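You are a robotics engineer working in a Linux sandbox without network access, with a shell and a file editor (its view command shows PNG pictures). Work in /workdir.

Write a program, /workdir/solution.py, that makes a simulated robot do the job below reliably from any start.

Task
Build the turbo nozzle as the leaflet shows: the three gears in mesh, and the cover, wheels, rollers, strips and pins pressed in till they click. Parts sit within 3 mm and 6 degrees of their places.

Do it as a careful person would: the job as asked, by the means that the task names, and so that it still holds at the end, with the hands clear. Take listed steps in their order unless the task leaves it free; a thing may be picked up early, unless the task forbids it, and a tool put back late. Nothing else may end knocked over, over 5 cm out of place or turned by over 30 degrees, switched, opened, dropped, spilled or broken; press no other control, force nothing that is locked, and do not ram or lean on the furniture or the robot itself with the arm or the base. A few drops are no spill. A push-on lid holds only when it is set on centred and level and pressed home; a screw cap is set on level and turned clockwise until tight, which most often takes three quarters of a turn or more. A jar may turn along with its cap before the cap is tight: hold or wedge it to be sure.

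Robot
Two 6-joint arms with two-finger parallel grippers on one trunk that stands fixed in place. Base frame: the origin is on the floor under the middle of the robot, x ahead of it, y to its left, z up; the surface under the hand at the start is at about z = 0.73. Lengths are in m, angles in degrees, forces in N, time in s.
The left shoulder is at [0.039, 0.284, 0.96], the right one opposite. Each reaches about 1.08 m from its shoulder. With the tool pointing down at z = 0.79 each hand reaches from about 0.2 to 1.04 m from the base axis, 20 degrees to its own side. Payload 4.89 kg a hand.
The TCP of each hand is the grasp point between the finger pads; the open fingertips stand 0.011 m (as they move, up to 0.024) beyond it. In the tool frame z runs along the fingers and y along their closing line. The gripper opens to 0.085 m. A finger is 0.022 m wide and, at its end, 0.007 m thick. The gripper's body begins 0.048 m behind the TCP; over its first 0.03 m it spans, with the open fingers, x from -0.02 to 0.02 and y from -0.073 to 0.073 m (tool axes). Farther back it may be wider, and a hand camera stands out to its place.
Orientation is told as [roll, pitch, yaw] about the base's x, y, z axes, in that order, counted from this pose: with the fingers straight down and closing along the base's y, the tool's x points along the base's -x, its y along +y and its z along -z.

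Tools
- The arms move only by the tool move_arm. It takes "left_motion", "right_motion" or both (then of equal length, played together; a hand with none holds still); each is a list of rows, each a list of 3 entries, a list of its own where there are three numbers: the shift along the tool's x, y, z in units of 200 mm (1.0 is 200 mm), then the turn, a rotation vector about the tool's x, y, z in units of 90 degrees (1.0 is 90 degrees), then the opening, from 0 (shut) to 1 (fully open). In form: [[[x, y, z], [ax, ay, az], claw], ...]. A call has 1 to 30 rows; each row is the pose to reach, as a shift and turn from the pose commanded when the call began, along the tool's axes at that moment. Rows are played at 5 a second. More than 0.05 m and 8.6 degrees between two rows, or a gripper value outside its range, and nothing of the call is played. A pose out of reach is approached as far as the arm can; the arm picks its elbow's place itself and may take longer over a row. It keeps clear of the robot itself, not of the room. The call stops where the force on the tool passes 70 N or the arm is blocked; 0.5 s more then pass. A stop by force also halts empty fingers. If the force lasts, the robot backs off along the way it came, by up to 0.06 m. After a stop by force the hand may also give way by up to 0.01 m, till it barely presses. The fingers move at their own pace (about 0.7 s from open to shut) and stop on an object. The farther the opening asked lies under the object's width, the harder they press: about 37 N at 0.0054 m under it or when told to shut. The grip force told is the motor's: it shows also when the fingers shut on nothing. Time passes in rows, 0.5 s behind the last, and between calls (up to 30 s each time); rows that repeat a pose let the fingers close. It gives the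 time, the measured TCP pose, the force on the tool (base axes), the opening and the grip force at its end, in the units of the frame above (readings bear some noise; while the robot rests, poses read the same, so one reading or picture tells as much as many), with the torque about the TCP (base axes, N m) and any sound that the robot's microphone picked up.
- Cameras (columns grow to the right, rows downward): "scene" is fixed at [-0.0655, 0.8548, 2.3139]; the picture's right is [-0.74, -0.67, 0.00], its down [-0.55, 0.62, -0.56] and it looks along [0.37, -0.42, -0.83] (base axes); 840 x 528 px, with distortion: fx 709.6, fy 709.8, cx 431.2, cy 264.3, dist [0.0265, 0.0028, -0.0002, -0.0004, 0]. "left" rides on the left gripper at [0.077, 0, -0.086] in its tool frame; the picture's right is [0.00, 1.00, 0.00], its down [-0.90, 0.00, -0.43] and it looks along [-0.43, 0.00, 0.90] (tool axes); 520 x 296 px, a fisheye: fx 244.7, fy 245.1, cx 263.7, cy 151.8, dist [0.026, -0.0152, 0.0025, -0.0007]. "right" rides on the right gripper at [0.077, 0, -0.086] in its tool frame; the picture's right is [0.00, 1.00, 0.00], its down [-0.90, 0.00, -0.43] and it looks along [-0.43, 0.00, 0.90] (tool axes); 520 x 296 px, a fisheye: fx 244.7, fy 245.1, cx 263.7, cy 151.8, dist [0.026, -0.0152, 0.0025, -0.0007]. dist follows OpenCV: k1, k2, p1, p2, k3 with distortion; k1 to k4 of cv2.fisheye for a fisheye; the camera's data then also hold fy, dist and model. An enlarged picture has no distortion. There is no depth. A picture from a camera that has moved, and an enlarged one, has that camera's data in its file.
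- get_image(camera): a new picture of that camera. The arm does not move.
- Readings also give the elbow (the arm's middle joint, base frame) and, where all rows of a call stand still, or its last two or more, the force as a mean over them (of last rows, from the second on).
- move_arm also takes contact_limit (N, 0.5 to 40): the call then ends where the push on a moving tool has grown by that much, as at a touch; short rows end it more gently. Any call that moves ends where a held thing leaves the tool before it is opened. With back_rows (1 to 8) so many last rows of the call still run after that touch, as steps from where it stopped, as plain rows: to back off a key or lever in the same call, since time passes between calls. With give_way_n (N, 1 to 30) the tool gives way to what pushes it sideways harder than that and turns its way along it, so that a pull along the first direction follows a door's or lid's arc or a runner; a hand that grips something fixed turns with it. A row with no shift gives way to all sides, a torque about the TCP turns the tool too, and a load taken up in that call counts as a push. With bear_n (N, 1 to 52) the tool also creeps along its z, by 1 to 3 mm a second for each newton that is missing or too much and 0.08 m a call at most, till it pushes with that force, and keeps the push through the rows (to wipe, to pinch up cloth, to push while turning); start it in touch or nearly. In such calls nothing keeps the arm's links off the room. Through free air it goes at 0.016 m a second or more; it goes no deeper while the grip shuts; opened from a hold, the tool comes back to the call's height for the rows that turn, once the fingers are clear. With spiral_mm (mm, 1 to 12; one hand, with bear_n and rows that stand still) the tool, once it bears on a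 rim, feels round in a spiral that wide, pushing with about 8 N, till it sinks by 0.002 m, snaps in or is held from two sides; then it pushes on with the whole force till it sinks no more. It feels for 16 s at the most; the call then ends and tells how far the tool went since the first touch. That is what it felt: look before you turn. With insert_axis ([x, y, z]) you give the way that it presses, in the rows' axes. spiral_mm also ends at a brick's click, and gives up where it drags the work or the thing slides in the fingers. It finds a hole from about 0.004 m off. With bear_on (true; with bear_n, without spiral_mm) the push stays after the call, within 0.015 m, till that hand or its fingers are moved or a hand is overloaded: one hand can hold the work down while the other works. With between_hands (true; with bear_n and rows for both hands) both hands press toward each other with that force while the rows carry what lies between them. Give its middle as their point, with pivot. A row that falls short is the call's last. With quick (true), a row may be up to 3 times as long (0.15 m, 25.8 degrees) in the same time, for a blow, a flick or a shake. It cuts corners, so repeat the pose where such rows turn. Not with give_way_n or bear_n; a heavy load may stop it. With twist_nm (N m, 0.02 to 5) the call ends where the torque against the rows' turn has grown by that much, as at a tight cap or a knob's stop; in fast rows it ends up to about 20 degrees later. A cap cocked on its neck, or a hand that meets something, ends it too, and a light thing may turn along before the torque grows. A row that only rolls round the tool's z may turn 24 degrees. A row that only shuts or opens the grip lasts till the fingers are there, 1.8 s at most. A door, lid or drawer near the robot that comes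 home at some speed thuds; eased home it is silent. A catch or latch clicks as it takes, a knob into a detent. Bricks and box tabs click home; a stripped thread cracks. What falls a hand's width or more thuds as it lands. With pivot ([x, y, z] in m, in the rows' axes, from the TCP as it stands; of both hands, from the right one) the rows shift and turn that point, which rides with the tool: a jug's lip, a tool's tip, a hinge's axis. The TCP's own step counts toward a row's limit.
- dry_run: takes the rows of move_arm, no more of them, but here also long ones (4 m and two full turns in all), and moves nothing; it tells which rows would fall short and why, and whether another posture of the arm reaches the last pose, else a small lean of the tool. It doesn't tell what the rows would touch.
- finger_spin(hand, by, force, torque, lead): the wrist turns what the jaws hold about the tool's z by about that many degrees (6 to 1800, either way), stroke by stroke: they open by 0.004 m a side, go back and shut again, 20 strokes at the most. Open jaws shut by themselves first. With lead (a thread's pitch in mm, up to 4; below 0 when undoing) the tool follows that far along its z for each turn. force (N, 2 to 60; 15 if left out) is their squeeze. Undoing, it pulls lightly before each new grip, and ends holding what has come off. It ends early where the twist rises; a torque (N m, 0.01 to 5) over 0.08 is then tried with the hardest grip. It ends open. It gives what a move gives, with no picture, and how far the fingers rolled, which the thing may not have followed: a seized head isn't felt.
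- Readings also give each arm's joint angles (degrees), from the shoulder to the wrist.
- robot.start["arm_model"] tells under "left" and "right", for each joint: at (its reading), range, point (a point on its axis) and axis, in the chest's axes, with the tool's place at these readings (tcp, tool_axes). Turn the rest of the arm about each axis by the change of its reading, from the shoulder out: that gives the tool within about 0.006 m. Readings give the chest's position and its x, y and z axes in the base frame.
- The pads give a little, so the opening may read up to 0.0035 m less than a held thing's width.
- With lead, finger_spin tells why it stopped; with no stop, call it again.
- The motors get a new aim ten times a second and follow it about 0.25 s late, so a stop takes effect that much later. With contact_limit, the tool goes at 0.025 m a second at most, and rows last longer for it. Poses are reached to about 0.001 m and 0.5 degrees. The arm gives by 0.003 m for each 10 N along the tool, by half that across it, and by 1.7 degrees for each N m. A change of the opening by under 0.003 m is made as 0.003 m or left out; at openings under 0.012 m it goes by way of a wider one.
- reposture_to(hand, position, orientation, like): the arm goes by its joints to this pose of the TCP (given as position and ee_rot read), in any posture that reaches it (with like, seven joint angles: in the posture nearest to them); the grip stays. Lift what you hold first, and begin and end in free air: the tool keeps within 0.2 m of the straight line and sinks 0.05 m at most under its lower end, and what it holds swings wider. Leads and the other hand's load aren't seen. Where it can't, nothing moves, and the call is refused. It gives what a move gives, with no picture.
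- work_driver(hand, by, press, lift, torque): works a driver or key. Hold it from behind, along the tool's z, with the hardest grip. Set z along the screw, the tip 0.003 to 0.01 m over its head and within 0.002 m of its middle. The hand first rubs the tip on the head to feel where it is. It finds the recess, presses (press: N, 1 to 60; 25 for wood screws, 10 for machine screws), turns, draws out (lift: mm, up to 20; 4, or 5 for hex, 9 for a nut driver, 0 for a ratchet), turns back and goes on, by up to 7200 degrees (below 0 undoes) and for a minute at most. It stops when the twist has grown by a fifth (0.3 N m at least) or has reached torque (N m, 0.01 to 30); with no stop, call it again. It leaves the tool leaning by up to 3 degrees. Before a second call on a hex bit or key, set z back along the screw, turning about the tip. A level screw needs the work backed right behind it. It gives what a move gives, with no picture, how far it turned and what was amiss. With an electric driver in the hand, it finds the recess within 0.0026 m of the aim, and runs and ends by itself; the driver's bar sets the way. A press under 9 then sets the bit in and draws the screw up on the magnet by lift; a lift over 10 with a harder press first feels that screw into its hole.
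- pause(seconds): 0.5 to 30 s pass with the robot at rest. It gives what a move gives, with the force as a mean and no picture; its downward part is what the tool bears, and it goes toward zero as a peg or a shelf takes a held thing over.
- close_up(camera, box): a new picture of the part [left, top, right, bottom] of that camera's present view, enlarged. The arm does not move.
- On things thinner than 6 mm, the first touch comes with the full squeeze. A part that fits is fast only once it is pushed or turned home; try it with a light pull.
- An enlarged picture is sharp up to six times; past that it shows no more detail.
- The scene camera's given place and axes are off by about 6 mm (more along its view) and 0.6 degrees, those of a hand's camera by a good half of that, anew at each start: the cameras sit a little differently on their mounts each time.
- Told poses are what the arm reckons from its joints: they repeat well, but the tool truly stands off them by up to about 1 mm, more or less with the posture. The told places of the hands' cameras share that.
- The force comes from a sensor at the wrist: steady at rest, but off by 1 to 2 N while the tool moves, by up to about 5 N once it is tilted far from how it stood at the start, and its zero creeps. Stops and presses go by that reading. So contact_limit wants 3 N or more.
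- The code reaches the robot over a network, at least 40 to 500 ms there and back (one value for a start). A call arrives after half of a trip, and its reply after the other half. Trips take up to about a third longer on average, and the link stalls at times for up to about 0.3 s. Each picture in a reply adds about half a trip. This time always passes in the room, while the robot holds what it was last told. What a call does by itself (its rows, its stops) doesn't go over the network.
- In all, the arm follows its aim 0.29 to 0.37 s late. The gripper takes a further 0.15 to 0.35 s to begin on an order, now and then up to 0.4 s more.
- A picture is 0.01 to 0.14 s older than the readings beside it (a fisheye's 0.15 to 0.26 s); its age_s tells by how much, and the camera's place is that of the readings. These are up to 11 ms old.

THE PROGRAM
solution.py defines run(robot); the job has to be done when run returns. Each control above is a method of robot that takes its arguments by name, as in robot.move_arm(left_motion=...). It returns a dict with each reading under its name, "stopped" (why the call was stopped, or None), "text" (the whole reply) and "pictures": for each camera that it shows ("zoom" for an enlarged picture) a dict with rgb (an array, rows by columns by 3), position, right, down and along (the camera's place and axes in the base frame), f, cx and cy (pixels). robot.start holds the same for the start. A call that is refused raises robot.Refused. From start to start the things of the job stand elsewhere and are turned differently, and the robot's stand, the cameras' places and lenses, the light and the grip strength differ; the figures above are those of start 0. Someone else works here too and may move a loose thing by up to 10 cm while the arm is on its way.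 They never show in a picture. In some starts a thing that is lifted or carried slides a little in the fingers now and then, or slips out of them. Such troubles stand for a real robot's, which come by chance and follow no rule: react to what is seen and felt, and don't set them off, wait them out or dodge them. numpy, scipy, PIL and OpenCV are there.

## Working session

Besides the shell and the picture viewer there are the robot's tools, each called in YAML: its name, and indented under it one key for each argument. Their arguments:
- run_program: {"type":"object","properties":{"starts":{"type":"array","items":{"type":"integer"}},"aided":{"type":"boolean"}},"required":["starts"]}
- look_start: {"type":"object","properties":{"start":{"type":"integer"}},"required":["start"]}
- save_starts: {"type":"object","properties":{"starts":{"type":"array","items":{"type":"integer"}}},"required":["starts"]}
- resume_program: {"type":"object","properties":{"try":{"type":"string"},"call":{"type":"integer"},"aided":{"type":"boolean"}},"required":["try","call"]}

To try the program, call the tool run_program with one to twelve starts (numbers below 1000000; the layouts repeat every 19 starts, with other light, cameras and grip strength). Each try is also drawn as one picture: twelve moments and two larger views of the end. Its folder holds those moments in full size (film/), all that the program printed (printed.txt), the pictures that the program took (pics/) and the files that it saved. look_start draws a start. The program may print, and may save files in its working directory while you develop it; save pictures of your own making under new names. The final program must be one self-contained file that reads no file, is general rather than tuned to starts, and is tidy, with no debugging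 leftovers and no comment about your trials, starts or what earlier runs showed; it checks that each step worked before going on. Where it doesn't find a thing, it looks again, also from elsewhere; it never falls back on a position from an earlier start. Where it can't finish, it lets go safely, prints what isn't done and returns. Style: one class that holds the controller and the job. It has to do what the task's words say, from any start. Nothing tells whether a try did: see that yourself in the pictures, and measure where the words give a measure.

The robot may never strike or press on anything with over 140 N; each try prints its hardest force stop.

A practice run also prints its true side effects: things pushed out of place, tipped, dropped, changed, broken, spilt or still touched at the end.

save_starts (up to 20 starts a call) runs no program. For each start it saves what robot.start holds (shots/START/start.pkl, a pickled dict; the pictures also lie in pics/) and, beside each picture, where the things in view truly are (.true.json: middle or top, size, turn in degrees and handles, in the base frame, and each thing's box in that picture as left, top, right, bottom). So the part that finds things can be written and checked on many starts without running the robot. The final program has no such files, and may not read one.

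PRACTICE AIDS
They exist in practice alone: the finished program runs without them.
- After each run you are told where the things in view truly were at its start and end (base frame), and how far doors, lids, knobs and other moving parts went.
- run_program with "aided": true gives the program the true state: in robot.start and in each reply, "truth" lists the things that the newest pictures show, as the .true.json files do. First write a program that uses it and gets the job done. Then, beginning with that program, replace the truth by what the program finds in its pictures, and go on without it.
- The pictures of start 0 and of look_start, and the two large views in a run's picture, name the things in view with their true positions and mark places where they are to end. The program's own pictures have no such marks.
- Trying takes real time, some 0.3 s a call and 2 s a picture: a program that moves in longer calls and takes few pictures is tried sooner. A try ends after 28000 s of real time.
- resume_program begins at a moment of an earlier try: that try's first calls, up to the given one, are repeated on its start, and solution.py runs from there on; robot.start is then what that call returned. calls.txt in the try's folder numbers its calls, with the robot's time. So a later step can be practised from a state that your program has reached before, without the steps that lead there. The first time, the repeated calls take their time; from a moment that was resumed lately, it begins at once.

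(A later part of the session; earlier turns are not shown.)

```bash
cd /workdir; cat dev/c_vis.py; cat dev/base.py; cat dev/devtools.py; cat dev/hmodel.py dev/pmodel.py
```

```text
# ---------------------------------------------------------------- matching shapes to pictures

def project(view, points):
    q = (points - view.camera[:3, 3]) @ view.camera[:3, :3]
    return view.f * q[..., :2] / np.maximum(q[..., 2:], 1.0) + view.centre


def sight_lines(view, pixels):
    pixels = np.asarray(pixels, float)
    q = np.concatenate([(pixels - view.centre) / view.f, np.ones(pixels.shape[:-1] + (1,))], -1)
    return q @ view.camera[:3, :3].T


def on_level(view, pixels, height):
    rays = sight_lines(view, pixels)
    return view.camera[:3, 3] + rays * (height - view.camera[2, 3]) / np.minimum(rays[..., 2:], -1e-3)


def in_picture(view, pixels, border=4):
    return np.all((pixels > border) & (pixels < np.array(view.rgb.shape[1::-1]) - 1 - border), -1)


def visible_lines(model, T, view):
    """The contour points of a placed shape that the view can see, in the shape's frame."""
    eye = carry(inverse(T), view.camera[:3, 3])
    points, tangents = contours(model, eye)
    keep = in_picture(view, project(view, carry(T, points)))
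    keep &= np.abs(np.sum(tangents * unit(points - eye), 1)) < 0.95
    points, tangents = points[keep], tangents[keep]
    keep = ~hidden(model, points, eye)
    points, tangents = points[keep], tangents[keep]
    for other, place, margin in view.screens:
        if other is not model:
            back = inverse(place)
            keep = ~hidden(other, carry(back @ T, points), carry(back, view.camera[:3, 3]), margin)
            points, tangents = points[keep], tangents[keep]
    return points, tangents


def drawn_lines(view, T, points, tangents):
    """Where contour points fall in the picture, and the picture's normals of their lines."""
    pixels = project(view, carry(T, points))
    ahead = unit(project(view, carry(T, points + 0.2 * tangents)) - pixels)
    return pixels, np.c_[-ahead[:, 1], ahead[:, 0]]


def edge_offsets(view, pixels, normals, reach):
    """For each point the offset along its normal to the likeliest edge, and how clear that edge is."""
    steps = np.arange(-int(reach) - 3, int(reach) + 4)
    sideways = np.c_[normals[:, 1], -normals[:, 0]]
    line = pixels[:, None] + steps[:, None] * normals[:, None]
    samples = sum(cv2.remap(view.smooth, (line + k * sideways[:, None]).astype(np.float32), None,
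                            cv2.INTER_LINEAR, borderMode=cv2.BORDER_REPLICATE) for k in (-3, -1, 1, 3)) / 4
    slope = np.linalg.norm(samples[:, 2:] - samples[:, :-2], axis=-1) / 2
    left, middle, right = slope[:, :-2], slope[:, 1:-1], slope[:, 2:]
    clear = np.clip(middle / view.grain - 1, 0, None) * (middle >= left) * (middle >= right)
    clear = clear / (clear + 2)
    best = np.argmax(clear * np.exp(-0.7 * (steps[2:-2] / reach) ** 2), 1)
    left, middle, right, clear = (a[np.arange(len(best)), best] for a in (left, middle, right, clear))
    return steps[2:-2][best] + np.clip(0.5 * (right - left) / (2 * middle - left - right + 1e-6), -0.5, 0.5), clear


def pixel_motion(view, T, points, normals):
    """How far each contour point moves along its normal for a step of the pose, in pixels."""
    world = carry(T, points)
    q = (world - view.camera[:3, 3]) @ view.camera[:3, :3]
    gain = view.f / q[:, 2:] * np.c_[normals, -np.sum(normals * q[:, :2], 1) / q[:, 2]] @ view.camera[:3, :3].T
    return np.c_[gain, np.radians(np.cross(world - T[:3, 3], gain))]


def refine(model, T, views, reaches, slack=(10, 10, 10, 20, 20, 20), anchor=None):
    """Pull a placed shape onto the edges in the views. Reaches are search widths in mm, coarse to fine;
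    slack tells how far (mm, degrees) the pose is likely to lie from the anchor."""
    anchor = T if anchor is None else anchor
    prior = np.diag(1 / np.square(slack)) if np.ndim(slack) == 1 else slack
    weight, matched, total = prior, 0.0, 0
    for reach in reaches:
        seen = [(view, *visible_lines(model, T, view)) for view in views]
        seen = [item for item in seen if len(item[1]) > 3]
        for _ in range(2):
            rows, matched, total = [], 0.0, 0
            for view, points, tangents in seen:
                scale = view.f / np.linalg.norm(carry(T, points.mean(0)) - view.camera[:3, 3])
                width = max(reach * scale, 2.0)
                pixels, normals = drawn_lines(view, T, points, tangents)
                offsets, clear = edge_offsets(view, pixels, normals, width)
                rows.append(np.c_[pixel_motion(view, T, points, normals) / width, offsets / width,
                                  clear * min(width, 4.0) ** 2 / 2])
                matched += np.sum(clear * np.exp(-0.5 * (offsets / max(0.3 * scale, 1.2)) ** 2))
                total += len(points)
            if not rows:
                break
            rows = np.vstack(rows)
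            motion, offsets, clear = rows[:, :6], rows[:, 6], rows[:, 7]
            step = np.zeros(6)
            for spread in (0.7, 0.4, 0.3):
                trust = clear / (1 + ((offsets - motion @ step) / spread) ** 2) ** 2
                weight = (motion.T * trust) @ motion + prior
                step = np.linalg.solve(weight, (motion.T * trust) @ offsets + prior @ difference(T, anchor))
            T = nudged(T, step)
    return Record(T=T, weight=weight - prior, matched=matched, total=total, share=matched / max(total, 1))


def edge_maps(view, blur):
    """How clearly an edge of each of eight directions passes near each pixel."""
    blur = round(blur * 2) / 2
    if blur not in view.maps:
        dx, dy = (cv2.Sobel(view.smooth, cv2.CV_32F, *d, scale=0.125) for d in ((1, 0), (0, 1)))
        xx, yy, xy = (np.einsum('ijk,ijk->ij', a, b) for a, b in ((dx, dx), (dy, dy), (dx, dy)))
        xx, yy, xy = (cv2.GaussianBlur(a, (0, 0), 1.0) for a in (xx, yy, xy))
        strength = np.sqrt(np.hypot(xx - yy, 2 * xy))
        clear = np.clip(strength / view.grain - 1, 0, None)
        clear = clear / (clear + 2) * (strength > 0.8 * cv2.dilate(strength, np.ones((3, 3))))
        heading = np.arctan2(2 * xy, xx - yy)
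        size = 2 * int(blur / 2) + 1
        maps = [cv2.dilate(clear * np.maximum(np.cos(heading - k * np.pi / 4), 0) ** 3, np.ones((size, size)))
                for k in range(8)]
        view.maps[blur] = np.stack([cv2.GaussianBlur(m.astype(np.float32), (0, 0), blur / 2) for m in maps])
    return view.maps[blur]


def slide_scores(view, pixels, normals, shifts, blur):
    """The edge support of drawn lines for each of some shifts in the picture."""
    maps = edge_maps(view, blur)
    bins = np.rint(np.arctan2(normals[:, 1], normals[:, 0]) * 8 / np.pi).astype(int) % 8
    height, width = maps.shape[1:]
    columns = np.clip(np.rint(pixels[:, 0]).astype(int) + shifts[:, :1], 0, width - 1)
    rows = np.clip(np.rint(pixels[:, 1]).astype(int) + shifts[:, 1:], 0, height - 1)
    return maps.ravel()[(bins * height + rows) * width + columns].sum(1)


def square_of_shifts(reach, step):
    ticks = np.rint(np.arange(-np.ceil(reach / step), np.ceil(reach / step) + 1) * step).astype(int)
    return np.stack(np.meshgrid(ticks, ticks), -1).reshape(-1, 2)


def slide(model, T, view, reach):
    """The placed shape, moved across the view by up to reach mm to where it meets the most edges."""
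    points, tangents = visible_lines(model, T, view)
    if len(points) < 4:
        return T
    every = 1 + len(points) // 700
    depth = (carry(T, points.mean(0)) - view.camera[:3, 3]) @ view.camera[:3, 2]
    step = max(1.0, reach * view.f / depth / 14)
    shifts = square_of_shifts(reach * view.f / depth, step)
    scores = slide_scores(view, *drawn_lines(view, T, points[::every], tangents[::every]), shifts, max(2.0, step))
    return shift(view.camera[:3, :2] @ shifts[np.argmax(scores)] * depth / view.f) @ T


def make_view(rgb, f, centre, camera, screens=()):
    smooth = cv2.GaussianBlur(np.sqrt(rgb.astype(np.float32) + 4) * 24, (0, 0), 0.9)
    grain = np.percentile(np.linalg.norm(smooth[::3, 2::3][:, :150] - smooth[::3, 0::3][:, :150], axis=-1), 30)
    return Record(rgb=rgb, smooth=smooth, grain=max(0.7, 0.9 * grain), f=f, centre=np.array(centre, float),
                  camera=camera, screens=list(screens), maps={})
import numpy as np, cv2, pickle, json, time
from scipy.spatial.transform import Rotation as Rot
R0 = np.diag([-1.0, 1.0, -1.0])
def rpy2R(rpy): return Rot.from_euler('xyz', rpy, degrees=True).as_matrix() @ R0
def R2rpy(R): return Rot.from_matrix(R @ R0.T).as_euler('xyz', degrees=True)
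class Base:
    def __init__(s, robot):
        s.r = robot; s.last = robot.start
        s.cmd = {h: (np.array(robot.start[h+'_position'], float), rpy2R(robot.start[h+'_ee_rot'])) for h in ('left','right')}
        s.claw = {h: min(1.0, robot.start[h+'_gripper_width']/0.085) for h in ('left','right')}
        s.n = 0
    def meas(s, h): return np.array(s.last[h+'_position'], float), rpy2R(s.last[h+'_ee_rot'])
    def go(s, h, p=None, R=None, claw=None, step=0.045, astep=8.0, **kw):
        p0, R_0 = s.cmd[h]
        p = p0 if p is None else np.array(p, float); R = R_0 if R is None else R
        if claw is not None: s.claw[h] = claw
        while True:
            p0, R_0 = s.cmd[h]
            d = R_0.T @ (p - p0); rv = Rot.from_matrix(R_0.T @ R).as_rotvec(degrees=True)
            n = max(1, int(np.ceil(max(np.linalg.norm(d)/step, np.linalg.norm(rv)/astep))))
            m = min(n, 30)
            rows = [[list(d*(i+1)/n/0.2), list(rv*(i+1)/n/90), s.claw[h]] for i in range(m)]
            out = s.last = s.r.move_arm(**{h+'_motion': rows}, **kw)
            if out['stopped']:
                print('STOP', out['stopped']); s.cmd[h] = s.meas(h); return out
            s.cmd[h] = (p0 + R_0 @ d*m/n, R_0 @ Rot.from_rotvec(rv*m/n, degrees=True).as_matrix())
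            if m == n: return out
    def save(s, name, pic):
        cv2.imwrite(name+'.png', pic['rgb'][:, :, ::-1])
        json.dump({k: (v.tolist() if hasattr(v,'tolist') else v) for k, v in pic.items() if k != 'rgb'}, open(name+'.json','w'))
    def img(s, cam, name):
        o = s.r.get_image(camera=cam); s.save(name, o['pictures'][cam]); return o
    def zoom(s, cam, box, name):
        o = s.r.close_up(camera=cam, box=[int(b) for b in box]); s.save(name, o['pictures']['zoom']); return o
    CAM_P = np.array([0.077, 0, -0.086])
    CAM_A = np.radians(25.5)
    def look(s, h, target, dist, az=0, el=90, **kw):
        """camera looks at target from dist, heading az, dipping el."""
        R = Rot.from_euler('z', az, degrees=True).as_matrix() @ rpy2R([0, 25.5-(90-el), 0])
        along = R @ np.array([-np.sin(s.CAM_A), 0, np.cos(s.CAM_A)])
        p = np.array(target) - along*dist - R @ s.CAM_P
        return s.go(h, p, R, **kw)
    def zoomc(s, cam, name, half=45, c=(263.7,151.8)):
        return s.zoom(cam, [c[0]-half, c[1]-half, c[0]+half, c[1]+half], name)
import json, glob
def told_camera(j):
    R=np.array([j['right'],j['down'],j['along']],float).T
    u,_,vt=np.linalg.svd(R)
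    return pose(u@vt,np.array(j['position'])*1000)
def load_view(path, fix=None):
    j=json.load(open(path+'.json')); rgb=cv2.imread(path+'.png')[:,:,::-1].copy()
    C=told_camera(j)
    v=make_view(rgb,j['f'],(j['cx']+PIX0,j['cy']+PIX0),C if fix is None else C@fix); v.told=C; v.name=path.split('/')[-1]
    return v
PIX0=0.0
def overlay(view, items, k=2, gamma=0.65, crop=None):
    im=(255*(view.rgb[:,:,::-1]/255.0)**gamma).astype(np.uint8)
    im=cv2.resize(im,None,fx=k,fy=k,interpolation=cv2.INTER_CUBIC)
    cols=[(0,255,0),(0,0,255),(255,0,255),(255,255,0),(0,255,255)]
    for i,(m,T) in enumerate(items):
        p,t=visible_lines(m,T,view)
        if not len(p): continue
        px,n=drawn_lines(view,T,p,t)
        for a,b in zip(px,n):
            c=(a+0.5)*k-0.5; d=np.array([b[1],-b[0]])*1.5
            cv2.line(im,tuple(np.rint((c-d)*16).astype(int)),tuple(np.rint((c+d)*16).astype(int)),cols[i%5],1,cv2.LINE_AA,4)
    cv2.putText(im,getattr(view,'name',''),(3,14),0,0.5,(0,255,255),1)
    return im
def fork(x, y, top, seat, half, gap, thick, base=3, ch=1.5):
    y = (y - thick / 2, y + thick / 2)
    prongs = [prism(1, [(x + s * gap, base), (x + s * half, base), (x + s * half, top), (x + s * (gap + ch), top),
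                        (x + s * gap, top - ch*1.5)], *y) for s in (-1, 1)]
    return prongs + [box((x - gap, x + gap), y, (base, seat))]
def pocket(x,y,hx,hy,t,base,top,ch):
    out=[]
    for s in (-1,1):
        out.append(prism(1,[(x+s*hx,base),(x+s*(hx+t),base),(x+s*(hx+t),top),(x+s*(hx+ch),top),(x+s*hx,top-ch*1.5)],y-hy-t,y+hy+t))
        out.append(prism(0,[(y+s*hy,base),(y+s*(hy+t),base),(y+s*(hy+t),top),(y+s*(hy+ch),top),(y+s*hy,top-ch*1.5)],x-hx-ch,x+hx+ch))
    return out
HP=dict(xf=-51,xr=95,hy=136,wt=2.5,wz=16,fl=3, by=122,bR=10.5,bz=16,br=6,bt=21,bb=3.3,bc=4.5,
 py=97,phx=13.4,phy=6.9,pt=2.6,pz=15,pch=1, sx=37,sy=92,shx=6.4,shy=35.4,st=2.6,sz=17,sfl=9,
 rx=-38,ry=79.5,rd=13,rz=39,rs=31,rh=6.5,rg=2.8,ft=5, wx=71,wy=88.5,wd=9,wtop=31.5,ws=23,wh=7,wg=3.1,
 ix=31.5,iy=-33.7,idd=7,iz=30.5,isz=22,ih=7.2,ig=3.3, tx=52.5,ty=-0.5,td=19,tz=31,ts=22,th=7.6,tg=3.8,
 ribx=-26.2,ribt=2.6,riby=110,ribz=16, lx0=26,lx1=81.5,ly=50.5,lt=7,lz=16,lipo=46.7,lipt=2.8,lipx=78,lipf=33,lipz=22,nx0=26,nx1=29.5,ny0=46.3,ny1=50.3,nz=21,
 tux0=82,tux1=149,tuR=16.5,tuz=26,tux2=135,tuR2=17.3,fh=10,fw=10,fy0=57,fy1=111,fx0=-8,fx1=58,fg=0.5)
def housing(P):
    p=Record(**P)
    S=[box((p.xf,p.xr),(-p.hy,p.hy),(0,p.fl)),box((p.xf,p.xf+p.wt),(-p.hy,p.hy),(p.fl,p.wz)),box((p.xr-p.wt,p.xr),(-p.hy,p.hy),(p.fl,p.wz)),
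       box((p.ribx-p.ribt/2,p.ribx+p.ribt/2),(-p.riby,p.riby),(p.fl,p.ribz)),
       box((p.lx1-p.lt,p.lx1),(-p.ly,p.ly),(p.fl,p.lz)),box((p.lipx-p.lipt,p.lipx),(-p.lipo,p.lipo),(p.lz,p.lipz)),
       lathe(0,[(p.tux0,p.tuR),(p.tux2,p.tuR)],(0,p.tuz)),lathe(0,[(p.tux2,p.tuR2),(p.tux1,p.tuR2)],(0,p.tuz))]
    for s in (-1,1):
        S+=[box((p.xf+p.wt,p.xr-p.wt),(s*p.hy,s*(p.hy-p.wt)),(p.fl,p.wz)),
            lathe(2,[(p.fl,p.bR),(p.bz,p.bR)],(0,s*p.by)),lathe(2,[(p.bz,p.br),(p.bt,p.br)],(0,s*p.by),bores=[(p.bt,p.bc)]),
            box((p.lx0,p.lx1-p.lt),(s*p.ly,s*(p.ly-p.lt)),(p.fl,p.lz)),box((p.lipf,p.lipx-p.lipt),(s*p.lipo,s*(p.lipo-p.lipt)),(p.lz,p.lipz)),
            box((p.nx0,p.nx1),(s*p.ny0,s*p.ny1),(p.lz,p.nz)),
            box((p.sx-p.shx,p.sx+p.shx),(s*p.sy-p.shy,s*p.sy+p.shy),(p.fl,p.sfl))]
        S+=pocket(0,s*p.py,p.phx,p.phy,p.pt,p.fl,p.pz,p.pch)+pocket(p.sx,s*p.sy,p.shx,p.shy,p.st,p.fl,p.sz,p.pch)
        for k in (-1,1):
            S+=fork(p.rx,s*p.ry+k*p.rd,p.rz,p.rs,p.rh,p.rg,p.ft,p.fl)+fork(p.wx,s*p.wy+k*p.wd,p.wtop,p.ws,p.wh,p.wg,p.ft,p.fl)
        S+=fork(p.ix,p.iy+s*p.idd,p.iz,p.isz,p.ih,p.ig,p.ft,p.fl)+fork(p.tx,p.ty+s*p.td,p.tz,p.ts,p.th,p.tg,p.ft,p.fl)
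        S+=[box((p.xf-p.fg-p.fw,p.xf-p.fg),(s*p.fy0,s*p.fy1),(0,p.fh)),box((p.xr+p.fg,p.xr+p.fg+p.fw),(s*p.fy0,s*p.fy1),(0,p.fh)),
            box((p.fx0,p.fx1),(s*(p.hy+p.fg),s*(p.hy+p.fg+p.fw)),(0,p.fh))]
    return S
def rod(r,a,b,c=0.6,col=None): return lathe(1,[(a,r-c),(a+c,r),(b-c,r),(b,r-c)],colour=col)
def m_wheel(P):
    p=Record(**P); return [lathe(1,[(-p.h,p.r-p.c),(-p.h+p.c2,p.r),(p.h-p.c2,p.r),(p.h,p.r-p.c)],bores=[(-p.h,p.hub),(p.h,p.hub)]),rod(p.ar,-p.al,p.al,p.ac)]
def m_roller(P):
    p=Record(**P); return [lathe(1,[(-p.h,p.r-p.c),(-p.h+p.c2,p.r),(p.h-p.c2,p.r),(p.h,p.r-p.c)]),rod(p.ar,-p.al,p.al,p.ac)]
def m_pin(P):
    p=Record(**P); return [lathe(2,[(0,p.r),(p.h-p.c2,p.r),(p.h,p.r-p.c)]),lathe(2,[(-p.l,p.tr),(-p.l+p.tl,p.ar),(0,p.ar)])]
def m_strip(P):
    p=Record(**P); return [box((-p.hx,p.hx),(-p.hy,p.hy),(0,p.h)),box((-p.bx,p.bx),(-p.by,p.by),(p.h,p.bh))]
def m_block(P):
    p=Record(**P); return fork(0,0,p.h,p.seat,p.hx,p.gap,p.t,0,p.ch)
def m_idler(P):
    p=Record(**P); return [lathe(1,[(-p.h,p.r),(p.h,p.r)]),rod(p.ar,-p.al,p.al)]
def m_turb(P):
    p=Record(**P); return [lathe(1,[(-p.h,p.r),(p.h,p.r)]),rod(p.ar,p.g1,p.al),lathe(1,[(p.g0,p.gr),(p.g1,p.gr)])]
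def m_brush(P):
    p=Record(**P); return [lathe(1,[(-p.h,p.r),(p.h,p.r)]),rod(p.ar,-p.al,p.al),lathe(1,[(p.g0,p.gr),(p.g1,p.gr)]),lathe(1,[(-p.ch,p.cr),(p.ch,p.cr)])]
def m_cover(P):
    p=Record(**P); return [box((-p.hx,p.hx),(-p.hy,p.hy),(p.h-p.t,p.h)),box((p.hx-p.t,p.hx),(-p.hy,p.hy),(0,p.h-p.t))]+[box((-p.hx,p.hx-p.t),(s*p.hy,s*(p.hy-p.t)),(0,p.h-p.t)) for s in (-1,1)]
def m_sole(P):
    p=Record(**P); S=[box((-p.hx,-p.hx+p.w),(-p.hy,p.hy),(0,p.h-p.t))]
    for s in (-1,1):
        S+=[box((s*p.wx,s*p.hx),(-p.hy,p.hy),(p.h-p.t,p.h)),box((-p.wx,p.wx),(s*p.wy,s*p.hy),(p.h-p.t,p.h)),
            box((-p.hx+p.w,p.hx-p.w),(s*p.hy,s*(p.hy-p.w)),(0,p.h-p.t)),box((p.hx-p.w,p.hx),(s*p.cut,s*p.hy),(0,p.h-p.t)),
            lathe(2,[(0,p.R),(p.rh,p.R)],(0,s*p.ry),bores=[(p.rh,p.ri)]),box((s*p.sx0,s*p.sx1),(-p.sy,p.sy),(p.h,p.h+p.sh))]
    return S
```

View /workdir/start0/pics/000_scene.png

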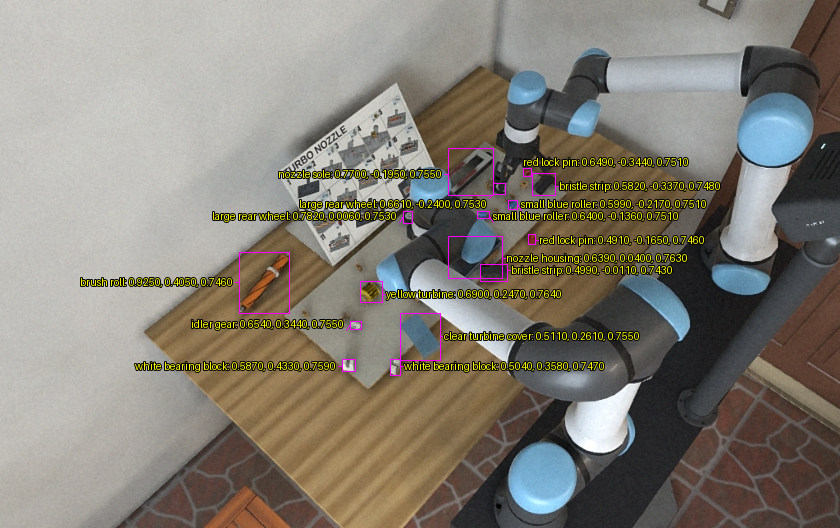

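```bash
cd /workdir; ls runs/005_start0 runs/006_start0 runs/008_start0 runs/007_start0 | tr '\n' ' '; echo; cat solution.py | tail -40; python3 - <<'E'
import json
j=json.load(open('/workdir/shots/0/pics/000_scene.true.json')) if False else None
import glob
print(glob.glob('/workdir/shots/0/**',recursive=True))
E
```

```text
runs/005_start0: calls.txt film film.png leafA.json leafA.png leafB.json leafB.png obl-90.json obl-90.png obl0.json obl0.png obl90.json obl90.png pics printed.txt solution.py top.json top.png top0.json top0.png top1.json top1.png top2.json top2.png top3.json top3.png top4.json top4.png top5.json top5.png  runs/006_start0: block_-80_45.json block_-80_45.png block_0_45.json block_0_45.png block_0_90.json block_0_90.png block_70_45.json block_70_45.png brush_0_45.json brush_0_45.png brush_0_80.json brush_0_80.png calls.txt cover_-80_45.json cover_-80_45.png cover_0_45.json cover_0_45.png cover_0_90.json cover_0_90.png cover_70_45.json cover_70_45.png film film.png idler_-80_45.json idler_-80_45.png idler_0_45.json idler_0_45.png idler_0_90.json idler_0_90.png idler_70_45.json idler_70_45.png pics pin_-70_45.json pin_-70_45.png pin_0_45.json pin_0_45.png pin_0_90.json pin_0_90.png pin_80_45.json pin_80_45.png printed.txt roller_-70_45.json roller_-70_45.png roller_0_45.json roller_0_45.png roller_0_90.json roller_0_90.png roller_80_45.json roller_80_45.png sole_-70_45.json sole_-70_45.png sole_0_45.json sole_0_45.png sole_0_90.json sole_0_90.png sole_80_45.json sole_80_45.png soleend_-70_45.json soleend_-70_45.png soleend_0_45.json soleend_0_45.png soleend_0_90.json soleend_0_90.png soleend_80_45.json soleend_80_45.png solution.py strip_-70_45.json strip_-70_45.png strip_0_45.json strip_0_45.png strip_0_90.json strip_0_90.png strip_80_45.json strip_80_45.png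 turb_-80_45.json turb_-80_45.png turb_0_45.json turb_0_45.png turb_0_90.json turb_0_90.png turb_70_45.json turb_70_45.png wheel_-70_45.json wheel_-70_45.png wheel_0_45.json wheel_0_45.png wheel_0_90.json wheel_0_90.png wheel_80_45.json wheel_80_45.png  runs/007_start0: calls.txt film film.png l_open.json l_open.png lz_0.json lz_0.png lz_25.json lz_25.png lz_50.json lz_50.png lz_all.json lz_all.png lz_open.json lz_open.png pics printed.txt s.json s.png solution.py  runs/008_start0: bl.json bl.png bl2.json bl2.png br.json br.png br2.json br2.png calls.txt d6.json d6.png d7.json d7.png d8.json d8.png d9.json d9.png f0.json f0.png f1.json f1.png f2.json f2.png film film.png g0.json g0.png g1.json g1.png g1o.json g1o.png g2.json g2.png g3.json g3.png g4.json g4.png pics printed.txt s3.json s3.png s4.json s4.png s5.json s5.png soleb.json soleb.png solution.py wide.json wide.png 
    def look(s, h, target, dist, az=0, el=90, **kw):
        """camera looks at target from dist, heading az, dipping el."""
        R = Rot.from_euler('z', az, degrees=True).as_matrix() @ rpy2R([0, 25.5-(90-el), 0])
        along = R @ np.array([-np.sin(s.CAM_A), 0, np.cos(s.CAM_A)])
        p = np.array(target) - along*dist - R @ s.CAM_P
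        return s.go(h, p, R, **kw)
    def zoomc(s, cam, name, half=45, c=(263.7,151.8)):
        return s.zoom(cam, [c[0]-half, c[1]-half, c[0]+half, c[1]+half], name)
def run(robot):
    b = Base(robot)
    b.go('left', [0.45, 0.55, 1.05])
    H = np.array([0.615,0.04,0.76])
    k=0
    def sh(name,c,d,az,el,half,h='right'):
        b.look(h,c,d,az,el); b.go(h); b.zoomc(h,name,half,c=(263.7,140))
    for dy in (-0.09,0,0.09):
        sh('f%d'%k,H+[0,dy,0],0.30,0,38,50); k+=1
    for dx in (-0.04,0.04):
        sh('s%d'%k,H+[dx,-0.09,0],0.26,90,22,45); k+=1
    sh('s%d'%k,H+[0.03,0.0,0],0.26,90,30,45); k+=1
    sh('d%d'%k,H+[0.03,-0.02,0],0.22,50,45,50); k+=1
    sh('d%d'%k,H+[-0.02,-0.1,0],0.22,50,45,50); k+=1
    sh('d%d'%k,H+[0.03,0.03,0],0.22,130,50,50); k+=1
    sh('d%d'%k,H+[0.0,0.1,0],0.22,-50,50,50); k+=1
    sh('br',[0.66,-0.24,0.742],0.36,0,90,90)
    sh('br2',[0.66,-0.24,0.742],0.30,60,40,70)
    sh('bl',[0.66,0.28,0.742],0.42,0,90,90)
    sh('bl2',[0.72,0.30,0.742],0.36,70,45,70)
    sh('soleb',[0.77,-0.195,0.755],0.30,170,60,100)
    b.go('right',[0.55,-0.05,1.3],rpy2R([0,10,0])); b.go('right'); b.zoom('right',[30,0,490,260],'wide')
    # gripper seen by the other hand
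    b.go('right',[0.50,-0.30,1.0],R0)
    b.go('left',[0.55,0.05,0.90],rpy2R([0,0,90]))
    sh('g0',[0.55,0.05,0.98],0.36,90,0,100)
    b.go('left',claw=0.25); b.zoomc('right','g1',50,c=(263.7,110))
    b.go('left',claw=1.0); b.zoomc('right','g1o',60,c=(263.7,110))
    b.go('left',None,rpy2R([0,0,0]),claw=0.25); b.go('left'); b.zoomc('right','g2',100,c=(263.7,140)); b.zoomc('right','g3',50,c=(263.7,110))
    print(b.last['text'])
    b.go('left',None,rpy2R([0,0,-90]),claw=0.25); b.go('left'); b.zoomc('right','g4',100,c=(263.7,140))
    print(b.last['text'])
['/workdir/shots/0/', '/workdir/shots/0/start.pkl', '/workdir/shots/0/pics', '/workdir/shots/0/pics/000_scene.png', '/workdir/shots/0/pics/000_left.json', '/workdir/shots/0/pics/000_left.png', '/workdir/shots/0/pics/000_scene.json', '/workdir/shots/0/pics/000_scene.true.json', '/workdir/shots/0/pics/000_right.true.json', '/workdir/shots/0/pics/000_right.png', '/workdir/shots/0/pics/000_left.true.json', '/workdir/shots/0/pics/000_right.json']
```

```bash
cd /workdir; cat shots/0/pics/000_scene.true.json | head -c 2500; echo; python3 dev/mont.py /tmp/m1.png runs/008_start0/g0.png runs/008_start0/g1.png runs/008_start0/g1o.png runs/008_start0/g2.png runs/008_start0/g3.png runs/008_start0/g4.png -c 3; python3 dev/mont.py /tmp/m2.png runs/008_start0/br.png runs/008_start0/br2.png runs/008_start0/bl.png runs/008_start0/bl2.png runs/008_start0/wide.png runs/008_start0/soleb.png -c 3; cat dev/mont.py
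```

```text
{"time_s": 0.0, "things": [{"name": "white bearing block", "centre": [0.587, 0.433, 0.759], "size": [0.013, 0.026, 0.034], "yaw": -54.0, "tilt": 0, "foot_top_z": [0.742, 0.776], "box": [342, 359, 355, 371]}, {"name": "white bearing block", "centre": [0.504, 0.358, 0.747], "size": [0.013, 0.026, 0.034], "yaw": -161.0, "tilt": 0, "foot_top_z": [0.73, 0.764], "box": [390, 359, 400, 375]}, {"name": "brush roll", "centre": [0.925, 0.405, 0.746], "size": [0.206, 0.034, 0.034], "yaw": -78.0, "tilt": 9, "foot_top_z": [0.725, 0.767], "box": [239, 252, 289, 313]}, {"name": "idler gear", "centre": [0.654, 0.344, 0.755], "size": [0.019, 0.026, 0.026], "yaw": 116.0, "tilt": 9, "foot_top_z": [0.74, 0.77], "box": [350, 321, 361, 329]}, {"name": "yellow turbine", "centre": [0.69, 0.247, 0.764], "size": [0.061, 0.04, 0.04], "yaw": -90.0, "tilt": 0, "foot_top_z": [0.744, 0.784], "box": [360, 281, 382, 302]}, {"name": "nozzle sole", "centre": [0.77, -0.195, 0.755], "size": [0.269, 0.056, 0.026], "yaw": -90.0, "tilt": 0, "foot_top_z": [0.742, 0.768], "box": [448, 148, 493, 195]}, {"name": "large rear wheel", "centre": [0.782, 0.006, 0.753], "size": [0.023, 0.038, 0.038], "yaw": -157.0, "tilt": 90, "foot_top_z": [0.742, 0.765], "box": [403, 211, 412, 223]}, {"name": "small blue roller", "centre": [0.64, -0.136, 0.751], "size": [0.031, 0.018, 0.018], "yaw": 40.0, "tilt": 1, "foot_top_z": [0.742, 0.76], "box": [477, 211, 489, 218]}, {"name": "bristle strip", "centre": [0.499, -0.011, 0.743], "size": [0.07, 0.012, 0.034], "yaw": -125.0, "tilt": 104, "foot_top_z": [0.727, 0.759], "box": [480, 264, 507, 281]}, {"name": "red lock pin", "centre": [0.491, -0.165, 0.746], "size": [0.018, 0.018, 0.032], "yaw": 169.0, "tilt": 180, "foot_top_z": [0.73, 0.762], "box": [528, 234, 535, 244]},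 {"name": "large rear wheel", "centre": [0.661, -0.24, 0.753], "size": [0.023, 0.038, 0.038], "yaw": -157.0, "tilt": 90, "foot_top_z": [0.742, 0.765], "box": [493, 183, 505, 194]}, {"name": "small blue roller", "centre": [0.599, -0.217, 0.751], "size": [0.031, 0.018, 0.018], "yaw": 95.0, "tilt": 11, "foot_top_z": [0.74, 0.761], "box": [508, 200, 517, 209]}, {"name": "bristle strip", "centre": [0.582, -0.337, 0.748], "size": [0.07, 0.012, 0.034], "yaw": 94.0, "tilt": 90, "foot_top_z": [0.742, 0.754], "box": [532, 173, 555, 195]}, {"name": "red lock pin", "centre": [0.649, -0.344, 0.751], "size": [0.018, 0.018, 0.032], "yaw": 58.0, "tilt": 90, "foot_top_z": [0.741, 0.761], "box": [523, 168, 531, 176]}, {"n
import sys, cv2, numpy as np
def mont(files, out, cols=3, gamma=1.0, scale=1.0, flip=False, label=True):
    ims=[]
    for f in files:
        im=cv2.imread(f) if isinstance(f,str) else f
        if flip: im=im[::-1,::-1]
        im=(255*(im/255.0)**gamma).astype(np.uint8)
        if scale!=1: im=cv2.resize(im,None,fx=scale,fy=scale,interpolation=cv2.INTER_CUBIC if scale>1 else cv2.INTER_AREA)
        im=np.ascontiguousarray(im)
        if label and isinstance(f,str): cv2.putText(im,f.split('/')[-1][:-4],(3,14),0,0.45,(0,255,255),1)
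        ims.append(im)
    h=max(i.shape[0] for i in ims); w=max(i.shape[1] for i in ims)
    rows=(len(ims)+cols-1)//cols
    M=np.zeros((rows*h,cols*w,3),np.uint8)
    for k,i in enumerate(ims): M[k//cols*h:k//cols*h+i.shape[0],k%cols*w:k%cols*w+i.shape[1]]=i
    cv2.imwrite(out,M)
if __name__=='__main__':
    import argparse
    a=argparse.ArgumentParser(); a.add_argument('out'); a.add_argument('files',nargs='+'); a.add_argument('-c',type=int,default=3); a.add_argument('-g',type=float,default=1); a.add_argument('-s',type=float,default=1); a.add_argument('-f',action='store_true')
    a=a.parse_args(); mont(a.files,a.out,a.c,a.g,a.s,a.f)
```

View /tmp/m1.png

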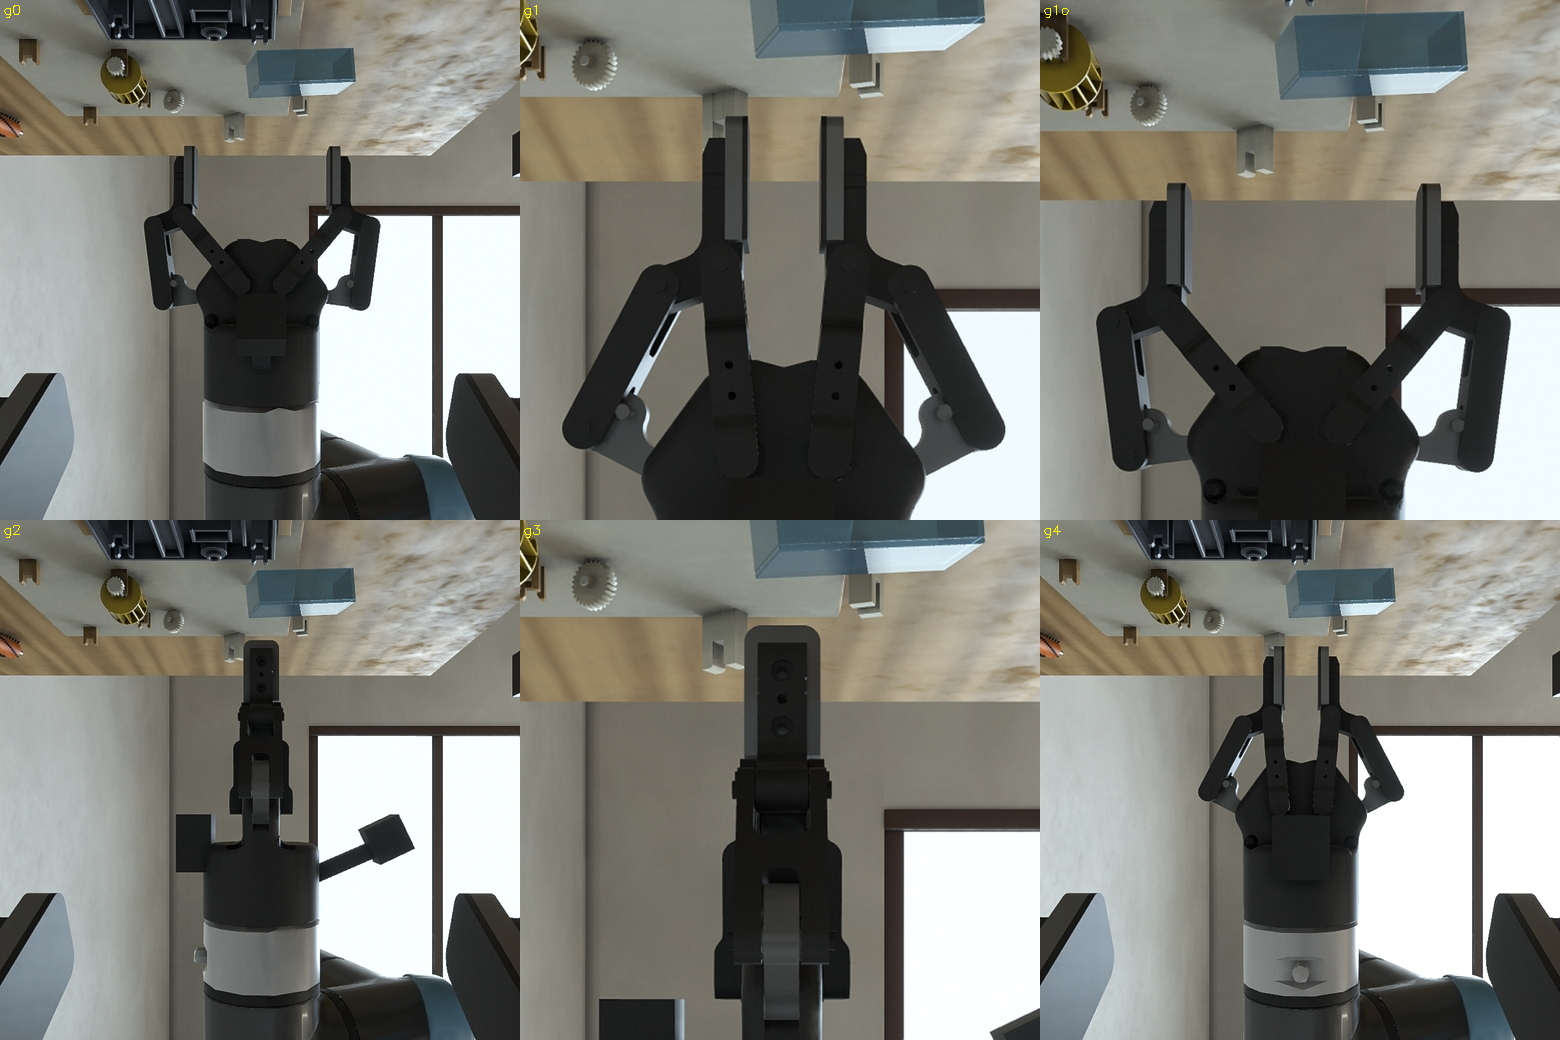

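View /tmp/m2.png

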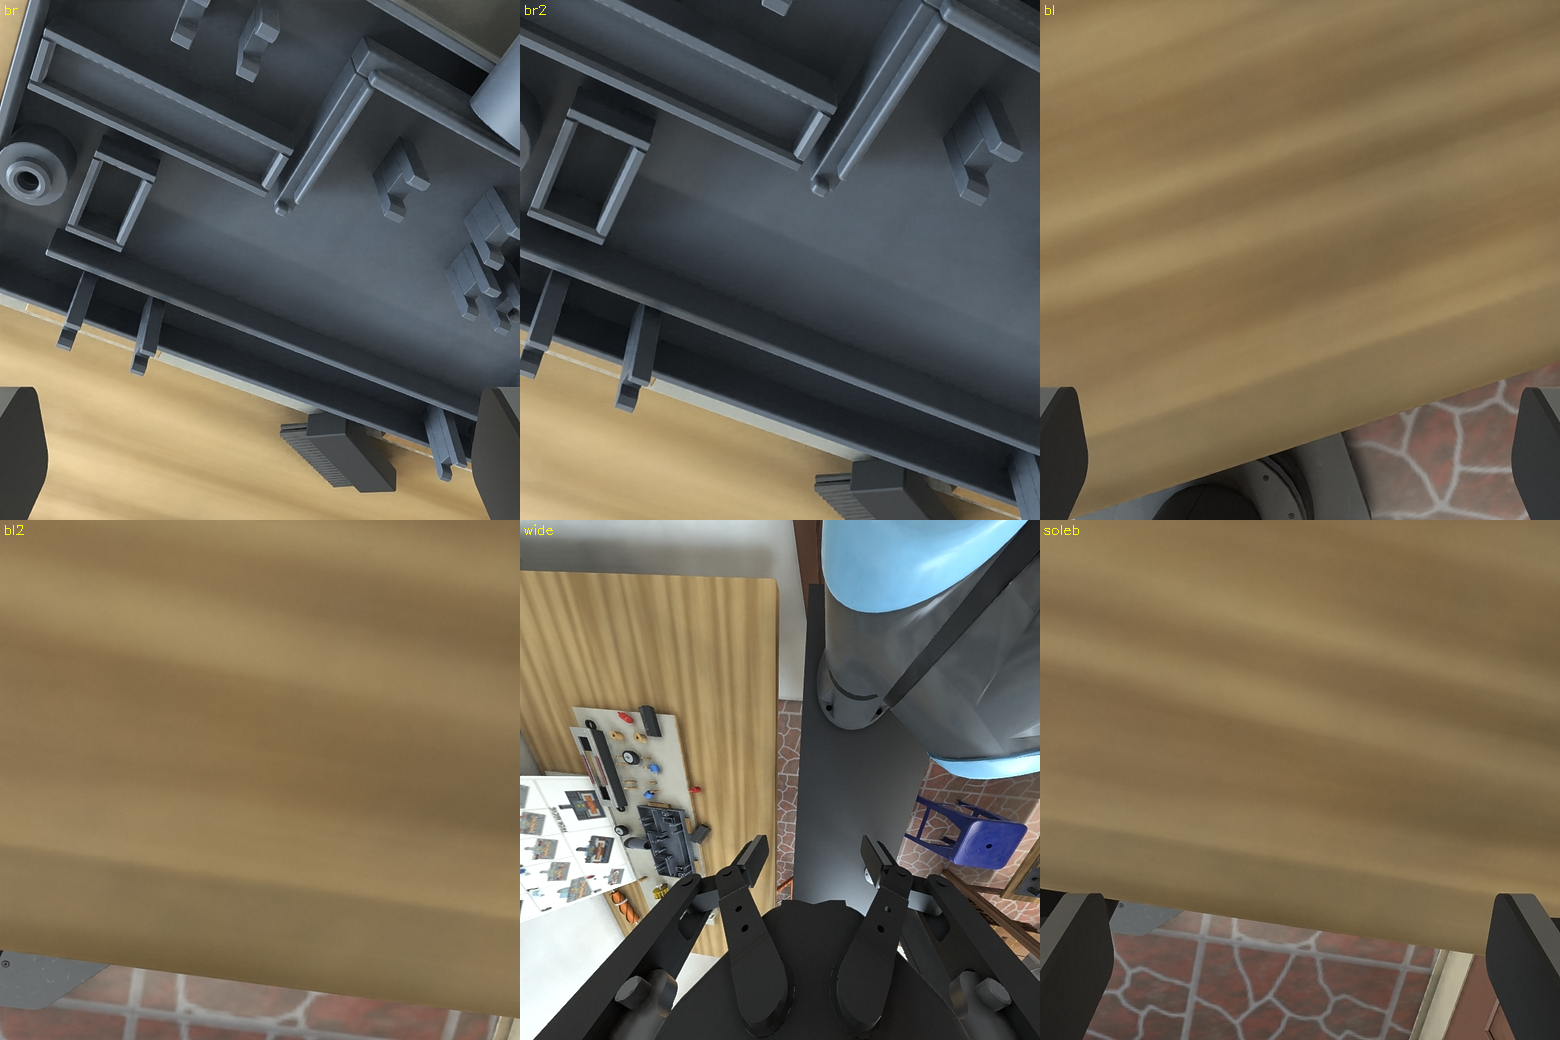

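```bash
cd /workdir; python3 - <<'E'
import pickle
s=pickle.load(open('shots/0/start.pkl','rb'))
for k,v in s.items():
    if k not in('pictures','text'): print(k,':',v)
print(s['text'])
print({k:(v if k!='rgb' else v.shape) for k,v in s['pictures']['left'].items()})
E
tail -30 runs/008_start0/printed.txt | cut -c1-400
```

```text
stopped : None
time : 0.0
left_position : [0.5187, 0.2126, 0.9988]
left_ee_rot : [0.0, 0.0, 0.0]
left_contact_force : [0.0, 0.0, 0.0]
left_wrist_torque : [0.0, 0.0, 0.0]
left_gripper_width : 0.0851
left_grasp_force : 0.1
left_joint angles : [8.9, 2.8, 0.0, 108.8, 111.6, 90.0, 8.9]
left_elbow : [0.079, 0.4099, 1.3849]
right_position : [0.547, -0.123, 0.9938]
right_ee_rot : [0.0, 0.0, 0.0]
right_contact_force : [0.0, 0.0, 0.0]
right_wrist_torque : [0.0, 0.0, 0.0]
right_gripper_width : 0.0851
right_grasp_force : 0.0
right_joint angles : [17.8, 12.0, 0.0, 98.9, 110.9, 90.0, 17.8]
right_elbow : [0.1419, -0.3859, 1.3759]
chest position : [0.0001, 0.0, 0.9602]
chest axes : [[1.0, 0.0, 0.0], [0.0, 1.0, 0.0], [0.0, 0.0, 1.0]]
arm_model : {'left': {'at': [8.9, 2.76, 0.0, 108.76, 111.56, 89.99, 8.91], 'range': [[-170.0, 170.0], [-95.0, 112.0], [0.0, 0.0], [2.0, 164.0], [-66.0, 273.0], [-170.0, 170.0], [-175.0, 175.0]], 'point': [[0.06, 0.42, 0.0], [0.0387, 0.2837, 0.0], [0.0387, 0.2837, 0.0], [0.0792, 0.4099, 0.4245], [0.4395, 0.3535, 0.2807], [0.4198, 0.228, 0.2807], [0.5187, 0.2125, 0.1808]], 'axis': [[0.0, 0.0, -1.0], [0.1547, 0.988, 0.0], [0.0, 0.0, 0.0], [0.1547, 0.988, 0.0], [-0.1547, -0.988, 0.0], [0.988, -0.1547, 0.0008], [-0.0007, 0.0004, 1.0]], 'slides': [False, False, False, False, False, False, False], 'tcp': [0.5188, 0.2125, 0.0387], 'tool_axes': [[-1.0, -0.0001, -0.0007], [-0.0001, 1.0, -0.0004], [0.0007, -0.0004, -1.0]]}, 'right': {'at': [17.83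, 12.01, 0.0, 98.93, 110.93, 90.0, 17.81], 'range': [[-170.0, 170.0], [-95.0, 112.0], [0.0, 0.0], [2.0, 164.0], [-66.0, 273.0], [-170.0, 170.0], [-175.0, 175.0]], 'point': [[0.06, -0.42, 0.0], [0.0178, -0.2886, 0.0], [0.0178, -0.2886, 0.0], [0.1421, -0.3863, 0.4157], [0.4906, -0.2742, 0.2756], [0.4517, -0.1533, 0.2756], [0.5469, -0.1227, 0.1756]], 'axis': [[0.0, 0.0, 1.0], [-0.3061, 0.952, 0.0], [0.0, 0.0, 0.0], [-0.3061, 0.952, 0.0], [0.3061, -0.952, 0.0], [-0.952, -0.3061, 0.0001], [-0.0001, 0.0, -1.0]], 'slides': [False, False, False, False, False, False, False], 'tcp': [0.5469, -0.1227, 0.0335], 'tool_axes': [[-1.0, -0.0002, 0.0001], [-0.0002, 1.0, 0.0], [-0.0001, 0.0, -1.0]]}}
time: 0.0
left_position: [0.5187, 0.2126, 0.9988]
left_ee_rot: [0.0, 0.0, 0.0]
left_contact_force: [0.0, 0.0, 0.0]
left_wrist_torque: [0.0, 0.0, 0.0]
left_gripper_width: 0.0851
left_grasp_force: 0.1
left_joint angles: [8.9, 2.8, 0.0, 108.8, 111.6, 90.0, 8.9]
left_elbow: [0.079, 0.4099, 1.3849]
right_position: [0.547, -0.123, 0.9938]
right_ee_rot: [0.0, 0.0, 0.0]
right_contact_force: [0.0, 0.0, 0.0]
right_wrist_torque: [0.0, 0.0, 0.0]
right_gripper_width: 0.0851
right_grasp_force: 0.0
right_joint angles: [17.8, 12.0, 0.0, 98.9, 110.9, 90.0, 17.8]
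right_elbow: [0.1419, -0.3859, 1.3759]
chest position: [0.0001, 0.0, 0.9602]
chest axes: [[1.0, 0.0, 0.0], [0.0, 1.0, 0.0], [0.0, 0.0, 1.0]]
{'position': array([0.4406, 0.2118, 1.0846]), 'right': array([-1.0e-04,  1.0e+00, -1.5e-03]), 'down': array([9.023e-01, 8.000e-04, 4.311e-01]), 'along': array([ 0.4311, -0.0013, -0.9023]), 'f': 244.7, 'cx': 263.7, 'cy': 151.8, 'fy': 245.1, 'dist': array([ 0.026 , -0.0152,  0.0025, -0.0007]), 'model': 'fisheye', 'age_s': 0.177, 'rgb': (296, 520, 3)}
right_grasp_force: 0.0
right_joint angles: [-15.5, 7.8, 0.0, 115.4, 93.6, 29.6, -123.2]
right_elbow: [0.118, -0.429, 1.381]
left joints allow a turn about the tool's z of: [200.0, -150.0]
chest position: [0.0001, 0.0, 0.9602]
chest axes: [[1.0, 0.0, 0.0], [0.0, 1.0, 0.0], [0.0, 0.0, 1.0]]
stops so far: 1
time: 77.0
left_position: [0.5504, 0.0498, 0.8997]
left_ee_rot: [0.0, 0.0, -90.0]
left_contact_force: [-0.1, -0.2, 0.2]
left_mean force: [0.01, -0.12, 0.3]
left_wrist_torque: [0.01, -0.02, 0.01]
left_gripper_width: 0.0216
left_grasp_force: 0.1
left_joint angles: [24.4, 23.3, 0.0, 98.9, 122.2, 90.0, -65.5]
left_elbow: [0.21, 0.3441, 1.35]
right_position: [0.5504, -0.1982, 1.0124]
right_ee_rot: [0.0, -64.6, 90.2]
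right_contact_force: [1.6, -1.1, -0.1]
right_mean force: [1.65, -1.26, -0.12]
right_wrist_torque: [0.09, 0.05, 0.2]
right_gripper_width: 0.0851
right_grasp_force: 0.0
right_joint angles: [-15.5, 7.8, 0.0, 115.4, 93.6, 29.6, -123.2]
right_elbow: [0.118, -0.429, 1.381]
left joints allow a turn about the tool's z of: [110.0, -240.0]
chest position: [0.0001, 0.0, 0.9602]
chest axes: [[1.0, 0.0, 0.0], [0.0, 1.0, 0.0], [0.0, 0.0, 1.0]]
stops so far: 1
```

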